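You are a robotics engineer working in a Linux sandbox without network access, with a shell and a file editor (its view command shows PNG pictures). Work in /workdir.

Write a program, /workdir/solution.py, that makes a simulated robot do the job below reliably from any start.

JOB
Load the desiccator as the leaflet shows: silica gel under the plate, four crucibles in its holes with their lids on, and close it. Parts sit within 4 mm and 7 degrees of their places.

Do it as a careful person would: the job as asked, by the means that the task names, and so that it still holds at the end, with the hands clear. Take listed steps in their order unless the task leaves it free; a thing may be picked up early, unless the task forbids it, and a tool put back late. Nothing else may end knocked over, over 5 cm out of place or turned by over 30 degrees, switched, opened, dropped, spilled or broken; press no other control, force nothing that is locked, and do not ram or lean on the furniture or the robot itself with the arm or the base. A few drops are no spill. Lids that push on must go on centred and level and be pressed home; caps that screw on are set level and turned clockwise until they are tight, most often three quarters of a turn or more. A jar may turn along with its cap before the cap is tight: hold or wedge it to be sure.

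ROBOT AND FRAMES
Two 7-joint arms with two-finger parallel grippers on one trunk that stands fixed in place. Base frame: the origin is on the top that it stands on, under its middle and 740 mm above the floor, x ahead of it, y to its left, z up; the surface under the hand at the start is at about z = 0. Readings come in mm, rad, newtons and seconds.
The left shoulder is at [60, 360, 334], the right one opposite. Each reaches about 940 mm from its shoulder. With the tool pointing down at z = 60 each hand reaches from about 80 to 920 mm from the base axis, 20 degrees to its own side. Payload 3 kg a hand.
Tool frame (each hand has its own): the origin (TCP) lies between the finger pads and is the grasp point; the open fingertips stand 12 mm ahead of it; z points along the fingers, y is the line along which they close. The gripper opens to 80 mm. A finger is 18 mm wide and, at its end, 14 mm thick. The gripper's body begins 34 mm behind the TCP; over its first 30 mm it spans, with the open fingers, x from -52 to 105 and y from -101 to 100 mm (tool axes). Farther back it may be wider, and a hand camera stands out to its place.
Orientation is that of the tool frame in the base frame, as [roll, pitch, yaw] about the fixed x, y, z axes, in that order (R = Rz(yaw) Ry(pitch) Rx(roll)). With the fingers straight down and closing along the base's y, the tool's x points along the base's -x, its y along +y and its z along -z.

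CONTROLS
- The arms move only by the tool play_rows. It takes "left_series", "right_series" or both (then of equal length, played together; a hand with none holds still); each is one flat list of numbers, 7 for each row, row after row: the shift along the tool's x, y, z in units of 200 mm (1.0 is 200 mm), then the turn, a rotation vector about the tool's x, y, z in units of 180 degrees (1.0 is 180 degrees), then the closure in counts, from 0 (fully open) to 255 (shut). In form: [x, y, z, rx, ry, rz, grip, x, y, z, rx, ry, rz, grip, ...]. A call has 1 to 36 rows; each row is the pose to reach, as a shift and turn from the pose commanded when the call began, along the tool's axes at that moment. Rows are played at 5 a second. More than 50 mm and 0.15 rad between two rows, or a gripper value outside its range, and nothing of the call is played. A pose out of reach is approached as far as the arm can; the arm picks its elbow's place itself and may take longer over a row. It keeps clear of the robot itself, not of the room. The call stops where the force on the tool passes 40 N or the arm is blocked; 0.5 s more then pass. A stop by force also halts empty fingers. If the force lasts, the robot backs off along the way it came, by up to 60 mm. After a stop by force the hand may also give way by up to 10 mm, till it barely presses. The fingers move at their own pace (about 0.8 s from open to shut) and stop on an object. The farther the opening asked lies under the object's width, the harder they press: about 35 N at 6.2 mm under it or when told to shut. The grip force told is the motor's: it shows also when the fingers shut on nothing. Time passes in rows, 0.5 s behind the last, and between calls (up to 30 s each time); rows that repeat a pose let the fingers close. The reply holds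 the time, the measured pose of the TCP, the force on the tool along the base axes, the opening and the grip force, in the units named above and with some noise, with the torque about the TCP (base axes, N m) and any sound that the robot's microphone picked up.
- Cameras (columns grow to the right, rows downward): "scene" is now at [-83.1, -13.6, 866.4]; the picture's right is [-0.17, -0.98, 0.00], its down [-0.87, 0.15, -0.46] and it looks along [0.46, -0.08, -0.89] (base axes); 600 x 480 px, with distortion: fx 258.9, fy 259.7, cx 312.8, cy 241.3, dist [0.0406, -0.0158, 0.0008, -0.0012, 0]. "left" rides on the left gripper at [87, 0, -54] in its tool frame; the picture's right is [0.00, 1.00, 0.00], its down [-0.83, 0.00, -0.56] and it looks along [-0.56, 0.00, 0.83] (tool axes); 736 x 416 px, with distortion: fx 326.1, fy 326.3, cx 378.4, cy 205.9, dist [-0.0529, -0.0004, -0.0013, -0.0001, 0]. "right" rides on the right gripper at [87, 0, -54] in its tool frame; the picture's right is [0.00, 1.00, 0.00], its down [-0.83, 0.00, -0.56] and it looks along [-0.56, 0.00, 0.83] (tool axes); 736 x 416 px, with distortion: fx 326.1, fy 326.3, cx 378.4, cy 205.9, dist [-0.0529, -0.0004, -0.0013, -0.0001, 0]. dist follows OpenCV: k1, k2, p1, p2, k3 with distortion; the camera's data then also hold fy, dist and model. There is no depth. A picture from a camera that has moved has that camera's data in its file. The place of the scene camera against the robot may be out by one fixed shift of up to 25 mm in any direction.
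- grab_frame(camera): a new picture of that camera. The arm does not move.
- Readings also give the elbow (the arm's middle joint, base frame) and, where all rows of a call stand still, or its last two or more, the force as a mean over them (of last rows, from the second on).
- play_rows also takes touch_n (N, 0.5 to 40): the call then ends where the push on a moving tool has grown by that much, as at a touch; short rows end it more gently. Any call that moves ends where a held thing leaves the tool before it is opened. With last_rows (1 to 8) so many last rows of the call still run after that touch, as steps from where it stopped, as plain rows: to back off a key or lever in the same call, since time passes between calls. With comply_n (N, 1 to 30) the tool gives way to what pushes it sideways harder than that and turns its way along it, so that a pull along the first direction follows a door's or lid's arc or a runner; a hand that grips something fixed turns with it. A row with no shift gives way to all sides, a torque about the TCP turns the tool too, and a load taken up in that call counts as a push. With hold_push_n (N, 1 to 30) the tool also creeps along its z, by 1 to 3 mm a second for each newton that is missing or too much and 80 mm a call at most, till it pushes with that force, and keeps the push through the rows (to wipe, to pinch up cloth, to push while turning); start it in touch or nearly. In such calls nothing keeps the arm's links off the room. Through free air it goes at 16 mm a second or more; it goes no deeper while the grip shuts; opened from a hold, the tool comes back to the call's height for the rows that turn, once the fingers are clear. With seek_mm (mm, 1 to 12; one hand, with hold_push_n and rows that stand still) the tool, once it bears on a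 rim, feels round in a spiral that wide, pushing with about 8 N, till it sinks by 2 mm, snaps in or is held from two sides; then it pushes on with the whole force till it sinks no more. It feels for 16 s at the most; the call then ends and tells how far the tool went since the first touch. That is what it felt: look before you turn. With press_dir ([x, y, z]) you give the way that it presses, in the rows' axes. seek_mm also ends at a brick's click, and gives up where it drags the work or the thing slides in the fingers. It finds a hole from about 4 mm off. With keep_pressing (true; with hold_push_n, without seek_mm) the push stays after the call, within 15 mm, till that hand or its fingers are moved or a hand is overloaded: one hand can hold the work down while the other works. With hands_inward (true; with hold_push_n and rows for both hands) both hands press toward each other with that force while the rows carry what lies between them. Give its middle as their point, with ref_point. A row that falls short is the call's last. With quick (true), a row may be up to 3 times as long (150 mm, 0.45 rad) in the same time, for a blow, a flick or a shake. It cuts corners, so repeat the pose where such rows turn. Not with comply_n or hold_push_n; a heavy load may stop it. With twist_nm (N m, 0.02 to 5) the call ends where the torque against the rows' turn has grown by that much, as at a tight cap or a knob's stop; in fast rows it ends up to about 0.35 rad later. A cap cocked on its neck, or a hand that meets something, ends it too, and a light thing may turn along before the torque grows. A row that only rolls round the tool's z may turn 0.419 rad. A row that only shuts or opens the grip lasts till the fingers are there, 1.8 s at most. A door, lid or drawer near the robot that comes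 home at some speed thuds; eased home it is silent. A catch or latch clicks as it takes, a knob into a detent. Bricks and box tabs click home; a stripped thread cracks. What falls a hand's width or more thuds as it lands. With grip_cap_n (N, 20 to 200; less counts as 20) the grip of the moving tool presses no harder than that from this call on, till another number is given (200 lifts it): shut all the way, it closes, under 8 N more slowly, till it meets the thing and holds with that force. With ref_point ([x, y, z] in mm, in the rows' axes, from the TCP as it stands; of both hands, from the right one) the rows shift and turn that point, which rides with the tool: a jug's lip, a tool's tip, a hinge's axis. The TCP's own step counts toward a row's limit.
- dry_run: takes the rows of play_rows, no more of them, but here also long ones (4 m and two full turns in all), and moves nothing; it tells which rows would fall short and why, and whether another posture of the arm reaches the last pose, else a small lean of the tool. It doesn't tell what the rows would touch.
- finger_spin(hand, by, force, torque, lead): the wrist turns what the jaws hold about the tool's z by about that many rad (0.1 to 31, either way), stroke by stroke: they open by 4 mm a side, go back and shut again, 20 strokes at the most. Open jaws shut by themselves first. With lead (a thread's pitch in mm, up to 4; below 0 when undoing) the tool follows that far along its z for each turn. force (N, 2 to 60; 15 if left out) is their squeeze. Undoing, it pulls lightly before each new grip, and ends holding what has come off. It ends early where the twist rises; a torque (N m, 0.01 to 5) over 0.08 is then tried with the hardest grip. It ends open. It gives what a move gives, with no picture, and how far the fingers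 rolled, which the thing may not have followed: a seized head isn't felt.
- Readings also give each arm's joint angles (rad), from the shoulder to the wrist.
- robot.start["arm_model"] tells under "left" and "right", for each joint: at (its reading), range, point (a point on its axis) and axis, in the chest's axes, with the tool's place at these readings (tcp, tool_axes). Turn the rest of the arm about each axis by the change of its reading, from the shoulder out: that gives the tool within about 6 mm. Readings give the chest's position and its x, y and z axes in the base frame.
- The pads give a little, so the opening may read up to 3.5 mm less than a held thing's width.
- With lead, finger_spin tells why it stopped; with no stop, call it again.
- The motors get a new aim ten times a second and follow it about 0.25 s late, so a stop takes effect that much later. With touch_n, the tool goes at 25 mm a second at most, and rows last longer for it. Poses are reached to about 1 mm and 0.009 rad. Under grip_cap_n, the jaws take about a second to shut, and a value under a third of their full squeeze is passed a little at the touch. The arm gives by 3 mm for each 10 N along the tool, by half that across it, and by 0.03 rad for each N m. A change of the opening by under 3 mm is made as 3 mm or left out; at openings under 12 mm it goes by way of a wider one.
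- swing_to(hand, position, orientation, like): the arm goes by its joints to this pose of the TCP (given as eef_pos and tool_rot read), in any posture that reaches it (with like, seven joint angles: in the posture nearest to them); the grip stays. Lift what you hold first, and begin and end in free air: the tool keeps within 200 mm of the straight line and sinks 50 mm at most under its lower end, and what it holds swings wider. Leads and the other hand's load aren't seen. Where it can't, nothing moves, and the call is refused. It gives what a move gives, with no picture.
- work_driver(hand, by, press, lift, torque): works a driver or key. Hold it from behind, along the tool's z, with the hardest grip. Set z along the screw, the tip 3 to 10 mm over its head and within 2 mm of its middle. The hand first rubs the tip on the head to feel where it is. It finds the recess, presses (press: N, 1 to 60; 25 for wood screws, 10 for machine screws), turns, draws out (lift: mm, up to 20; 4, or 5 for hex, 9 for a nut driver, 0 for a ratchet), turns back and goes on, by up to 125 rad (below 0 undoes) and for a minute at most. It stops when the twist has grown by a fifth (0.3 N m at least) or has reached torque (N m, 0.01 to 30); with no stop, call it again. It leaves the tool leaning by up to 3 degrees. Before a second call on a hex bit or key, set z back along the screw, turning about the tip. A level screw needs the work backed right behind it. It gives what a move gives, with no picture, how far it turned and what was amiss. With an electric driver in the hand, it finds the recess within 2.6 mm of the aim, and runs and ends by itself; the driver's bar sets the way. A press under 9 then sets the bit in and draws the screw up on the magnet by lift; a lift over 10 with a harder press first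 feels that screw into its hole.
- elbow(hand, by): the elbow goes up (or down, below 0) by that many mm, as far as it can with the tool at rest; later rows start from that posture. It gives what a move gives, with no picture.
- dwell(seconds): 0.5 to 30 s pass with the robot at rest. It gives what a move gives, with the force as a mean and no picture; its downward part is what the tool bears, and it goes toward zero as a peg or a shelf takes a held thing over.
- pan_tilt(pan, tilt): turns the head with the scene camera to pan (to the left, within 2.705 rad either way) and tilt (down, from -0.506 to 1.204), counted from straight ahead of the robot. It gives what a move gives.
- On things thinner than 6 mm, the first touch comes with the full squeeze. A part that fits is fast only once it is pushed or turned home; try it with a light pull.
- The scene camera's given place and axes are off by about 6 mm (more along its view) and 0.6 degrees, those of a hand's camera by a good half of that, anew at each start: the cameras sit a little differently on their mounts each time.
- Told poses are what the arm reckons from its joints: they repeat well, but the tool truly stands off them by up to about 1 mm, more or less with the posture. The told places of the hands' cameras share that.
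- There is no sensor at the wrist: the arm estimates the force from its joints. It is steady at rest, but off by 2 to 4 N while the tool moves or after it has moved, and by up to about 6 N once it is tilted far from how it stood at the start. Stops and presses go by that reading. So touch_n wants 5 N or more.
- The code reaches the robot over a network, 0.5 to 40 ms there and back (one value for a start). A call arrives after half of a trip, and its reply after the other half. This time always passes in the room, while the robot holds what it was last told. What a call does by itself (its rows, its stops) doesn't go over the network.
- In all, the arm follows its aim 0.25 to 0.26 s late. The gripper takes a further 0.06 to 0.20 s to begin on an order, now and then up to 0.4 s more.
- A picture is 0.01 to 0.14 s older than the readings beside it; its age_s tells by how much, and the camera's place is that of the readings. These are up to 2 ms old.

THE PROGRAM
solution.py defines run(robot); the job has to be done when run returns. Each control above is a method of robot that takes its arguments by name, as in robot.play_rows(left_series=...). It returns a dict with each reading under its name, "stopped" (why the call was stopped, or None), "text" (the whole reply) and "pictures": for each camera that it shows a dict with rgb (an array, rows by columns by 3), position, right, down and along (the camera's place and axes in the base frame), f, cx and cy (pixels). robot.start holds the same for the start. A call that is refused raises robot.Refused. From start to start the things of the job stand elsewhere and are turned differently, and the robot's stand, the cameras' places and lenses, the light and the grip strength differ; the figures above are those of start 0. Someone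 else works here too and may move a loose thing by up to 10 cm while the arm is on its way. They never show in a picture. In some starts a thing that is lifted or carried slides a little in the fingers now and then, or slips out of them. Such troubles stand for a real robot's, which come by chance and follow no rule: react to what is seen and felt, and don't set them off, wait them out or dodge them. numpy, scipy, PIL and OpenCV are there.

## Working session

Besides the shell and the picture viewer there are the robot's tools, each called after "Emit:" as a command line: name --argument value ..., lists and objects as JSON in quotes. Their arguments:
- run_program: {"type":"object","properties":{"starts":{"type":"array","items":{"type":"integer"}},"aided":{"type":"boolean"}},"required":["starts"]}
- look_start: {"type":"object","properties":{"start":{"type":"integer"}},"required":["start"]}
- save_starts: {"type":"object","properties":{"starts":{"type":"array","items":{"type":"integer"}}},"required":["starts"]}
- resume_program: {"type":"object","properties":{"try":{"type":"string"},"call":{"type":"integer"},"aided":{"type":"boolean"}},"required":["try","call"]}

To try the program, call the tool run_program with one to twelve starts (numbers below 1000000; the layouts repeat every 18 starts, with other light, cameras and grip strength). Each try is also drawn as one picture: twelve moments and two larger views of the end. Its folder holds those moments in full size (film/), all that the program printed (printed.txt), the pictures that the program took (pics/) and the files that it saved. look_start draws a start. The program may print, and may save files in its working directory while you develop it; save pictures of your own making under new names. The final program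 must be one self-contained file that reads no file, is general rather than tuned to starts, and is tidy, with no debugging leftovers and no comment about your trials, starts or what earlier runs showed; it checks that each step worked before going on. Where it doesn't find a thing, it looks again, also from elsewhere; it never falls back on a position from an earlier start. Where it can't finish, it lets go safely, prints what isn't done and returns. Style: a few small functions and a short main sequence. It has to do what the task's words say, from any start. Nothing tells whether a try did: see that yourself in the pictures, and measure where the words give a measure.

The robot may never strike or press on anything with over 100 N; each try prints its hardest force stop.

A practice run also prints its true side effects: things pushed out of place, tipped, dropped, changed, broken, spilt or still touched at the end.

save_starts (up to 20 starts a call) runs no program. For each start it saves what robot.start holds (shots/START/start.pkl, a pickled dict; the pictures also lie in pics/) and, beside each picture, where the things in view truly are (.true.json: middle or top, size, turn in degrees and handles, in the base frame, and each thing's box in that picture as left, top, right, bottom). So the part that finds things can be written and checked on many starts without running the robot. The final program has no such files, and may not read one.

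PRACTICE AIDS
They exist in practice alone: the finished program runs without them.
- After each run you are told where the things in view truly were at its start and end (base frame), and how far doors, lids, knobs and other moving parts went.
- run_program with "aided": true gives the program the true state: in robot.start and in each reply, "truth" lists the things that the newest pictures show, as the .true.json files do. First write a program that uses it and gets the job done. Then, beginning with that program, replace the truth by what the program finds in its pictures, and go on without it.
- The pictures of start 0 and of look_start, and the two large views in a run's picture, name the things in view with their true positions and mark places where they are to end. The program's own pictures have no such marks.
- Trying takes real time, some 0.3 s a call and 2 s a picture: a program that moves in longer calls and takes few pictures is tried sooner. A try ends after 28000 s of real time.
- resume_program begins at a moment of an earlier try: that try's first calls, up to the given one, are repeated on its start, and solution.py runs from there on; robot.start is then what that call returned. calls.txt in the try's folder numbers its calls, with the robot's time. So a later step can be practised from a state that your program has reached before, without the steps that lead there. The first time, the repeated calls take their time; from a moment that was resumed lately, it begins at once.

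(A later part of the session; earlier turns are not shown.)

View /tmp/a.png

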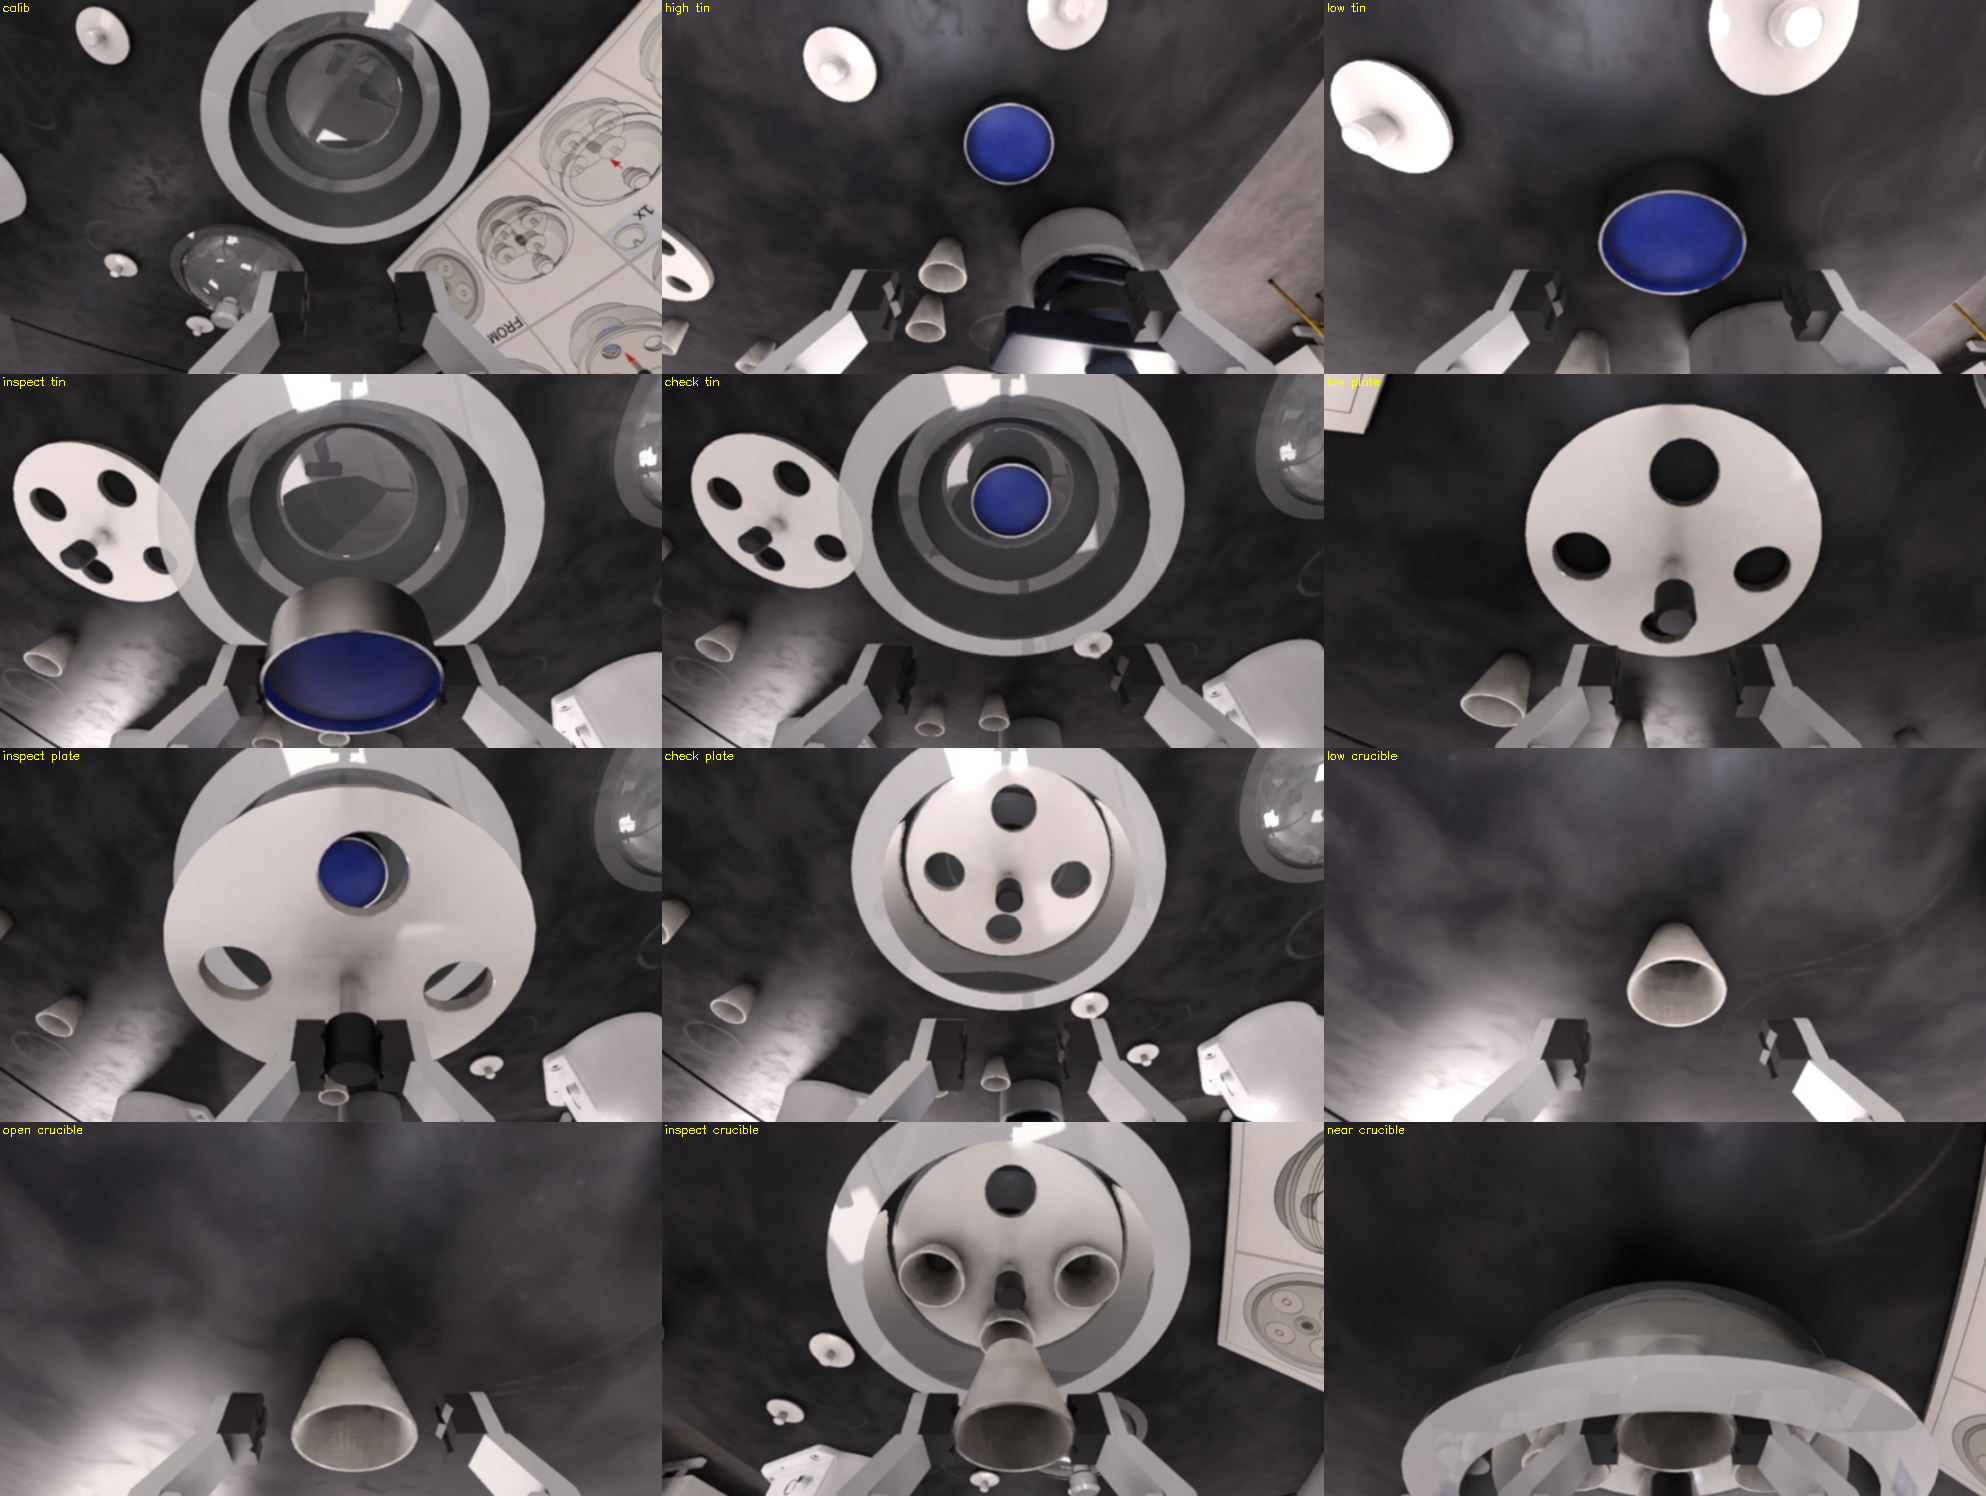

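View /tmp/b.png

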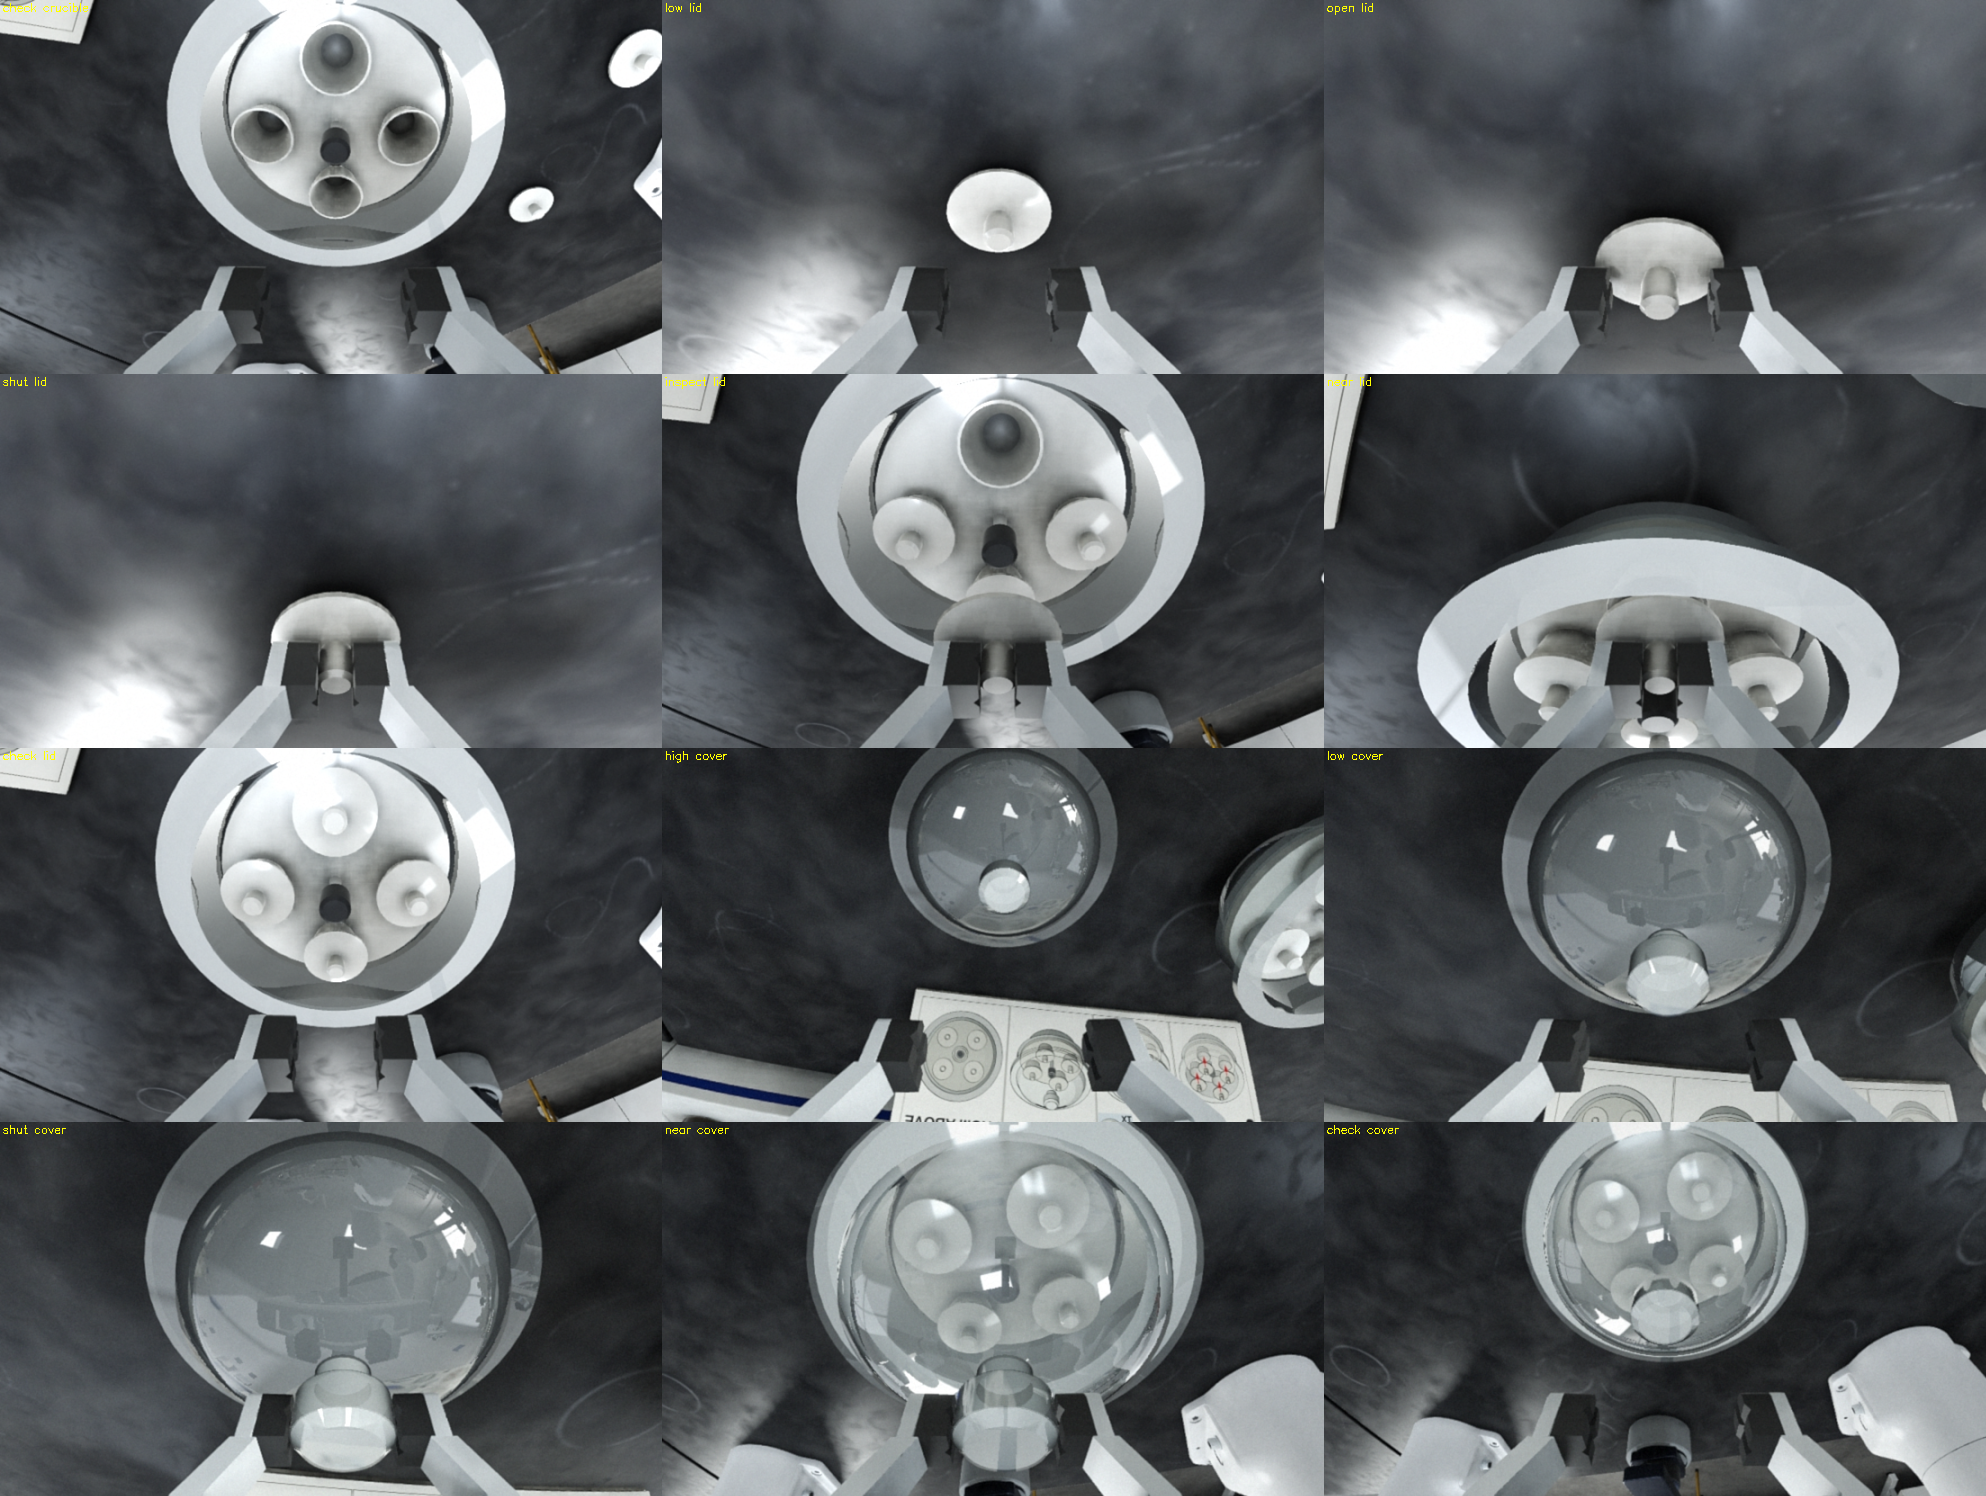

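```bash
cd /workdir; ls; ls src dev runs | head -150; wc -l src/*.py dev/*.py
```

```text
dev
pics
runs
shots
solution.py
src
start0
dev:
aided1.py
an_body.py
an_body2.py
base0.py
cam.py
data.py
exp_tin.py
kin0.py
layouts.py
mont.py
probe_body.py
probe_lean.py
probe_ref.py
show.sh
test_plan.py
test_plan2.py
test_plan3.py
tin_stats.py
track.py

runs:
002_start2
003_start0
004_start0
005_start1
006_start0
007_start0
008_start0
009_start0
010_start8
011_start1
011_start3
012_start0
012_start2
012_start4
012_start5
012_start6
012_start7
013_start2
014_start1
014_start10
014_start11
014_start12
014_start13
014_start14
014_start15
014_start16
014_start2
014_start3
014_start7
014_start9
015_start1
015_start10
015_start11
015_start13
015_start14
015_start17
015_start2
015_start5

src:
00_head.py
10_parts.py
20_kin.py
30_arms.py
   18 src/00_head.py
   36 src/10_parts.py
  102 src/20_kin.py
  217 src/30_arms.py
  203 dev/aided1.py
   16 dev/an_body.py
   18 dev/an_body2.py
   38 dev/base0.py
   34 dev/cam.py
   22 dev/data.py
   42 dev/exp_tin.py
   42 dev/kin0.py
   10 dev/layouts.py
   15 dev/mont.py
   37 dev/probe_body.py
   37 dev/probe_lean.py
   19 dev/probe_ref.py
   35 dev/test_plan.py
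   34 dev/test_plan2.py
   33 dev/test_plan3.py
   12 dev/tin_stats.py
    7 dev/track.py
 1027 total
```

```bash
cd /workdir; cat src/00*.py src/10*.py src/20*.py src/30*.py
```

```text
"""Loads a desiccator: gel tin, plate, four crucibles, their lids, and the glass cover.

Lengths are in mm and angles in rad, in the base frame unless said otherwise.
"""
from dataclasses import dataclass, field

import cv2
import numpy as np
from scipy.ndimage import map_coordinates, maximum_filter
from scipy.optimize import least_squares
from scipy.sparse.csgraph import dijkstra
from scipy.spatial.distance import cdist
from scipy.spatial.transform import Rotation

UP = np.array([0., 0., 1.])
HANDS = ("left", "right")


# ---------------------------------------------------------------- the parts

@dataclass(frozen=True)
class Part:
    radius: float
    height: float
    width: float = 0.   # between the fingers
    hold_z: float = 0.  # where the middle of the pads goes, above its foot
    floor_z: float = 0.  # the lowest that a fingertip may go
    seat_z: float = 0.  # height of its foot in the desiccator


PARTS = {
    "bowl": Part(93, 92),
    "tin": Part(29, 23, width=57.5, hold_z=19, floor_z=5, seat_z=6),
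    "plate": Part(74, 47, width=17.6, hold_z=39, floor_z=20, seat_z=42),
    "crucible": Part(19.5, 37, width=38.6, hold_z=31.5, floor_z=10, seat_z=32),
    "lid": Part(22, 24, width=10.9, hold_z=20.5, floor_z=11.5, seat_z=62.7),
    "cover": Part(92, 75, width=33.7, hold_z=67, floor_z=57, seat_z=92),
}
STEPS = ["tin", "plate"] + 4 * ["crucible"] + 4 * ["lid"] + ["cover"]
HOLE_RING, HOLE_RADIUS, PLATE_FACE = 47., 14.6, 6.5
LEAFLET_HALF, LEAFLET_DEPTH, LEAFLET_TOP = 210., 193., np.array([134., 265.])  # the top edge: how far back, how high


@dataclass(eq=False)
class Thing:
    kind: str
    foot: np.ndarray  # the middle of its underside
    axis: np.ndarray = field(default_factory=UP.copy)


class Stuck(Exception):
    """A step that could not be done."""


# ---------------------------------------------------------------- arm geometry

MIRROR = {"left": np.array([1., -1., 1.]), "right": np.ones(3)}  # the left arm mirrors the right one
SHOULDER = np.array([60., -360., 334.])
UPPER_ARM, FOREARM, WRIST = np.array([[82.5, 0, 316], [-82.5, 0, 384], [-88, 0, 207]])
JOINT_RANGE = np.array([[-2.862, -1.727, -2.862, .105, -2.862, -.575, -3.647],
                        [2.862, 1.727, 2.862, 3.036, 2.862, 2.4, 2.076]])
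LINK_BALLS = [np.array(balls, float) for balls in (  # x, y, z, radius in the frame of each joint
    [(0, -15, -110, 58), (0, -45, -55, 58), (0, -72, 0, 58), (0, -20, 0, 58)],
    [(0, 25, 0, 58), (0, 72, 0, 58), (0, 45, 55, 58), (0, 15, 110, 58), (0, 0, 165, 58)],
    [(0, 0, 220, 58), (40, 25, 270, 58), (82, 54, 316, 58)],
    [(0, -54, 0, 58), (-40, -25, 48, 58), (-82, 0, 95, 58)],
    [(0, 0, -235, 58), (0, 20, -185, 55), (0, 65, -130, 38), (0, 85, -70, 38), (0, 78, 0, 54)],
    [(0, 0, 0, 54), (-44, 0, -25, 50), (-88, 0, -36, 48), (-88, 0, 20, 48)],
    [(0, 0, -130, 46), (0, -62, -124, 28), (-36, 0, -76, 22), (92, 0, -62, 19), (55, 0, -80, 14)]
    + [(-43, y, -58, 13) for y in (-12, 12)]
    + [(0, y, -56, 23) for y in range(-81, 82, 27)] + [(0, y, -80, 32) for y in range(-72, 73, 48)])]
INNER, MIDDLE = 10, 17  # the balls before INNER are the shoulder's; those from MIDDLE on the wrist's and the hand's
FEET = np.array([(0, 0, 52, 80), (40, 0, 26, 110), (0, 0, 32, 110)]  # x, y, radius, top
                + [(x, s * 360, r, top) for s in (1, -1) for x, r, top in ((60, 62, 200), (0, 75, 110))])
KEEP_OUT = np.array([(60, s * 360, r, top) for s in (1, -1) for r, top in ((101, 140), (85, 160))])  # the robot's own
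MAST = np.array([(-.23 * h, 0, 110 + h, 28) for h in range(0, 720, 40)])


def turn(axis, angle):
    """Rotation matrices about a base axis ("y" or "z") for any array of angles."""
    c, s, o = np.cos(angle), np.sin(angle), np.zeros_like(angle)
    rows = [c, -s, o, s, c, o, o, o, o + 1] if axis == "z" else [c, o, s, o, o + 1, o, -s, o, c]
    return np.stack(rows, -1).reshape(np.shape(angle) + (3, 3))


def pointing(yaw, lean=0.):
    """Tool axes with the fingers down, the camera looking toward yaw and the fingers leaning that way."""
    return turn("z", float(yaw)) @ turn("y", np.pi - lean)


def frames(hand, q):
    """Origin and axes of each joint's frame for the postures q; the last one is the tool."""
    mirror, origin, axes, out = MIRROR[hand], np.broadcast_to(SHOULDER, q.shape[:-1] + (3,)), np.eye(3), []
    for joint, link in enumerate([0 * UP, 0 * UP, UPPER_ARM, FOREARM, 0 * UP, WRIST, 0 * UP]):
        axes = axes @ turn("zy"[joint % 2], q[..., joint])
        out.append((origin * mirror, mirror[:, None] * axes * mirror))
        origin = origin + axes @ link
    return out


def postures(hand, position, axes, count=90):
    """The postures that give a tool pose, solved in closed form for a fan of last-joint angles."""
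    mirror, q7 = MIRROR[hand], np.tile(np.linspace(*JOINT_RANGE[:, 6], count), 4)
    wrist_sign, shoulder_sign = np.repeat([[1, -1, 1, -1], [1, 1, -1, -1]], count, axis=1)
    sixth = (mirror[:, None] * axes * mirror) @ turn("z", -q7)
    reach = position * mirror - SHOULDER - sixth @ WRIST
    a, b = np.linalg.norm([UPPER_ARM, FOREARM], axis=1)
    with np.errstate(invalid="ignore"):
        q4 = np.arccos(UPPER_ARM @ FOREARM / (a * b)) + np.arccos(((reach ** 2).sum(1) - a * a - b * b) / (2 * a * b))
        v, u = turn("y", -q4) @ UPPER_ARM + FOREARM, np.einsum("nji,nj->ni", sixth, reach)
        q6 = np.arctan2(-u[:, 0], u[:, 2]) + wrist_sign * np.arccos(v[:, 2] / np.hypot(u[:, 0], u[:, 2]))
    w = np.einsum("nij,nj->ni", turn("y", q6), u) * np.sign(v[:, :1])
    q5 = -np.arctan2(w[:, 1], w[:, 0])
    third = sixth @ turn("y", -q6) @ turn("z", -q5) @ turn("y", -q4)
    side = third * shoulder_sign[:, None, None]
    q = np.c_[np.arctan2(side[:, 1, 2], side[:, 0, 2]), shoulder_sign * np.arccos(third[:, 2, 2].clip(-1, 1)),
              np.arctan2(side[:, 2, 1], -side[:, 2, 0]), q4, q5, (q6 + 2) % (2 * np.pi) - 2, q7]
    return q[(joint_room(q) > .04) & (q[:, 5] > .12)]  # a wrist bent backward cannot be swung back under load


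def joint_room(q):
    return np.minimum(q - JOINT_RANGE[0], JOINT_RANGE[1] - q).min(-1)


def arm_balls(hand, q, extra=()):
    """Centres and radii of the balls that fill the arm, and of extra ones that ride on the tool."""
    links = [balls * [*MIRROR[hand], 1] for balls in LINK_BALLS]
    links[-1] = np.vstack([links[-1], *extra])
    centres = [origin[..., None, :] + balls[:, :3] @ np.swapaxes(axes, -1, -2)
               for (origin, axes), balls in zip(frames(hand, q), links)]
    return np.concatenate(centres, -2), np.concatenate(links)[:, 3]


def finger_balls(opening):
    return np.array([(0, s * (opening / 2 + out), z, r) for s in (1, -1) for out, z, r in ((7, 2, 10), (14, -22, 13))])


def post_gaps(points, posts):
    """Distance of each point from the nearest of some upright cylinders."""
    aside = cdist(points[:, :2], posts[:, :2]) - posts[:, 2]
    above = points[:, 2:] - posts[:, 3]
    return np.where((aside > 0) & (above > 0), np.hypot(aside, above), np.maximum(aside, above)).min(1)


def self_gaps(centres, radii, other_arm):
    """For each posture, the least distance of the arm from itself, the robot's fixed parts and the other arm."""
    points, shape = centres.reshape(-1, 3), centres.shape[:2]
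    fixed = np.vstack([MAST, other_arm])
    gaps = (cdist(points, fixed[:, :3]) - fixed[:, 3]).min(1).reshape(shape) - radii
    feet = np.minimum(post_gaps(points, FEET).reshape(shape) - radii,
                      6 + 3 * (post_gaps(points, KEEP_OUT).reshape(shape) - radii))
    own = np.linalg.norm(centres[:, MIDDLE:, None] - centres[:, None, :INNER], axis=-1)
    own -= radii[MIDDLE:, None] + radii[:INNER]
    return np.minimum.reduce([gaps.min(1), feet[:, INNER:].min(1), own.min((1, 2))])


# ---------------------------------------------------------------- moving among the things

CRUISE = 120.  # height above the bench at which a hand and its load travel
REST = np.array([.8, -.3, -.8, 1.9, .2, 1.3, 0])
YAWS = np.radians(np.arange(-180, 180, 15))


@dataclass(eq=False)
class Way:
    """Tool axes and the straight run of points that the tool is to follow with them."""
    axes: np.ndarray
    points: np.ndarray
    cost: float = 0.
    note: object = None


class Arms:
    """Both arms, with a map of what they must keep clear of."""

    def __init__(self, robot):
        self.robot, self.read = robot, dict(robot.start)
        self.things, self.leaflet = [], None
        self.grip = dict.fromkeys(HANDS, 0)
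        self.load, self.level = np.empty((0, 4)), None  # balls round the held thing, and its axis, in the tool frame
        self.active = None
        self.random = np.random.default_rng(0)

    def call(self, control, **arguments):
        reply = getattr(self.robot, control)(**arguments)
        self.read.update(reply)
        return reply

    def pose(self, hand):
        axes = Rotation.from_euler("xyz", self.read[hand + "_tool_rot"]).as_matrix()
        return np.array(self.read[hand + "_eef_pos"]), axes

    def joints(self, hand):
        return np.array(self.read[hand + "_joint angles"])

    def rows(self, hand, points, axes, step):
        """The rows that lead from the present pose through the points, in steps of at most that length."""
        here, now = self.pose(hand)
        swing = Rotation.from_matrix(now.T @ axes).as_rotvec()
        path = [here]
        for point in np.reshape(points, (-1, 3)):
            count = int(max(np.linalg.norm(point - path[-1]) / step, np.linalg.norm(swing) / .1)) + 1
            path += list(np.linspace(path[-1], point, count + 1)[1:])
        shares = np.linspace(0, 1, len(path))[1:, None]
        rows = np.c_[(path[1:] - here) @ now / 200, shares * swing / np.pi, np.full(len(shares), self.grip[hand])]
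        return {hand + "_series": rows.ravel().tolist()}

    def move(self, hand, points, axes, step=25., **options):
        """A straight move. True if it was not stopped."""
        return not self.call("play_rows", **self.rows(hand, points, axes, step), **options)["stopped"]

    def set_grip(self, hand, opening, **options):
        self.grip[hand] = int(round(255 * (1 - np.clip(opening, 0, 80) / 80)))
        self.call("play_rows", **{hand + "_series": 2 * [0, 0, 0, 0, 0, 0, self.grip[hand]]}, **options)

    def room_gaps(self, points, skip=()):
        """Distance of each point from the things on the bench, the leaflet, and the shelf and wall behind it."""
        posts = [(*t.foot[:2], PARTS[t.kind].radius, t.foot[2] + PARTS[t.kind].height)
                 for t in self.things if t not in skip]
        gaps = np.minimum(points[:, 0] + 350, 850 - abs(points[:, 1]))
        if posts:
            gaps = np.minimum(gaps, post_gaps(points, np.array(posts)))
        if self.leaflet is not None:
            back, along, up = ((points - [*self.leaflet[:2], 0]) @ turn("z", self.leaflet[2])).T
            face = (up * LEAFLET_TOP[0] - back * LEAFLET_TOP[1]) / np.hypot(*LEAFLET_TOP)
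            tent = np.maximum.reduce([face, abs(along) - LEAFLET_HALF, back - LEAFLET_DEPTH, up - LEAFLET_TOP[1]]) - 5
            shelf = np.maximum(LEAFLET_DEPTH + 30 - back, up - 220)
            gaps = np.minimum.reduce([gaps, tent, shelf, LEAFLET_DEPTH + 130 - back])
        return gaps

    def gaps(self, hand, q, opening, skip=(), floor=None):
        """The clearance of each posture. Without a floor, the fingers and their load may come down to the bench."""
        other = HANDS[hand == "left"]
        other_arm = arm_balls(other, REST if other == self.active else self.joints(other), [finger_balls(80)])
        extra = np.vstack([finger_balls(opening), self.load if hand == self.active else self.load[:0]])
        centres, radii = arm_balls(hand, q, [extra])
        room = self.room_gaps(centres[:, INNER:].reshape(-1, 3), skip).reshape(len(q), -1) - radii[INNER:]
        low = centres[..., 2] - radii
        low = low[:, :-len(extra)] + 10 if floor is None else low - floor
        return np.minimum.reduce([self_gaps(centres, radii, np.column_stack(other_arm)), room.min(1), low.min(1)])

    def best_posture(self, hand, way, opening, skip):
        """The cost and the first posture of the arm's best run along a way, or None."""
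        chain = postures(hand, way.points[0], way.axes)[:, None]
        for point in way.points[1:]:
            q = postures(hand, point, way.axes)
            if not len(q) or not len(chain):
                return None
            apart = cdist(chain[:, -1], q)
            chain = np.concatenate([chain, q[apart.argmin(1), None]], 1)[apart.min(1) < .55]
        chain = chain[frames(hand, chain)[3][0][..., 2].min(1) > 380]
        if not len(chain):
            return None
        gap = self.gaps(hand, chain.reshape(-1, 7), opening, skip).reshape(len(chain), -1).min(1)
        first = chain[:, 0]
        cost = (np.maximum(35 - gap, 0) ** 2 / 100 + 50 * np.maximum(.35 - joint_room(chain).min(1), 0) ** 2
                + abs(first) @ [0, 0, .3, 0, .4, 0, 0] + .15 * np.linalg.norm(first - self.joints(hand), axis=1))
        cost[gap < 6] = np.inf
        return (cost.min() + .6 * (hand != self.active), first[cost.argmin()]) if cost.min() < np.inf else None

    def ranked(self, hands, ways, opening, skip):
        """Yields cost, hand, way and posture, the cheapest first. hands maps each hand to a cost of using it."""
        waiting = sorted(((way.cost + extra, hand, way) for way in ways for hand, extra in hands.items()),
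                         key=lambda entry: -entry[0])
        ready = []
        while waiting or ready:
            if ready and (not waiting or ready[-1][0] <= waiting[-1][0] + 1.5):
                yield ready.pop()
                continue
            cost, hand, way = waiting.pop()
            best = self.best_posture(hand, way, opening, skip)
            if best:
                ready = sorted(ready + [(cost + best[0], hand, way, best[1])], key=lambda entry: -entry[0])

    def cost(self, hands, ways, opening, skip):
        return next(self.ranked(hands, ways, opening, skip), [np.inf])[0]

    def route(self, hand, goal, tilt):
        """Postures that lead to the goal by straight joint moves, clear of everything and with the load upright."""
        start, opening = self.joints(hand), self.read[hand + "_grip_width"]
        ends = np.array([start, goal])
        centres, radii = arm_balls(hand, ends, [finger_balls(opening), self.load])
        margin = min(25., self.gaps(hand, ends, opening, floor=-np.inf).min() - 4)
        floor = min(CRUISE, (centres[..., 2] - radii).min()) - 15 - margin

        def clear(q):
            upright = True if self.level is None else (frames(hand, q)[-1][1] @ self.level)[:, 2] > np.cos(tilt)
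            return upright & (self.gaps(hand, q, opening, floor=floor) > margin)

        def passable(a, b):
            return clear(np.linspace(a, b, int(abs(a - b).max() / .04) + 3)[1:-1]).all()

        if passable(start, goal):
            return [goal]
        nodes = []
        for _ in range(100):
            near, axes = frames(hand, ends[self.random.integers(2)])[-1]
            point = near * [.8, .8, 0] + [80, 0, 0] + self.random.uniform([-150, -150, 150], [150, 150, 420])
            q = postures(hand, point, turn("z", self.random.uniform(-np.pi, np.pi)) @ axes, 40)
            nodes += list(self.random.permutation(q)[:3])
        nodes = np.vstack([ends, np.array(nodes)[clear(np.array(nodes))]])
        lengths, checked = cdist(nodes, nodes) + .4, set()
        for _ in range(250):
            previous = dijkstra(lengths, indices=1, return_predecessors=True)[1]
            if previous[0] < 0:
                break
            path = [0]
            while path[-1] != 1:
                path.append(previous[path[-1]])
            for a, b in zip(path, path[1:]):
                if (a, b) not in checked and not passable(nodes[a], nodes[b]):
                    lengths[a, b] = lengths[b, a] = np.inf
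                    break
                checked.add((a, b))
            else:
                return list(nodes[path[1:]])
        return None

    def swing(self, hand, goal):
        """Takes the arm to a posture. False if there is no way."""
        path = next(filter(None, (self.route(hand, goal, tilt) for tilt in (.2, .6, 1.2))), None)
        for node in path or []:
            start = self.joints(hand)
            for q in np.linspace(start, node, int(abs(node - start).max() / 1.3) + 2)[1:]:
                position, axes = frames(hand, q)[-1]
                try:
                    reply = self.call("swing_to", hand=hand, position=position.tolist(), like=q.tolist(),
                                      orientation=Rotation.from_matrix(axes).as_euler("xyz").tolist())
                except self.robot.Refused:
                    return False
                if reply["stopped"]:
                    return False
        return bool(path)

    def park(self):
        if self.active and not self.swing(self.active, REST):
            raise Stuck(f"the {self.active} arm finds no way to its rest")
        self.active = None

    def reach(self, hands, ways, opening, skip=()):
        """Brings a hand to the first point of the best way that it can follow. Gives the hand and the way."""
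        for _, (_, hand, way, q) in zip(range(12), self.ranked(hands, ways, opening, skip)):
            if hand != self.active:
                self.park()
                self.active = hand
            if self.swing(hand, q):
                if "fall short" not in self.robot.dry_run(**self.rows(hand, way.points, way.axes, 45))["text"]:
                    return hand, way
        raise Stuck("no arm gets there")


def grasp_point(part, axes):
    """Where the TCP goes, from the foot of an upright part, so that the pads lie on its axis."""
    reach_down = 9 * (abs(axes[2, 0]) + abs(axes[2, 2]))
    return max(part.hold_z, part.floor_z + reach_down) * UP - 3 * axes[:, 2]


def approach(point, axes, rise):
    """Three points on the tool's axis that end at the given one."""
    return point + np.outer([1, .5, 0], axes[:, 2] * rise / axes[2, 2])


def grasp_ways(thing):
    ways = []
    for lean, lean_cost in ((0, 0), (15, 6), (-15, 6), (-30, 6), (-45, 7), (27, 8), (-56, 9)):
        for yaw in YAWS:
            axes = pointing(yaw, np.radians(lean))
            point = thing.foot + grasp_point(PARTS[thing.kind], axes)
            ways += [Way(axes, approach(point, axes, rise * -axes[2, 2]), lean_cost + cost, lean)
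                     for rise, cost in ((CRUISE, 0), (60, 2))]
    return ways
```

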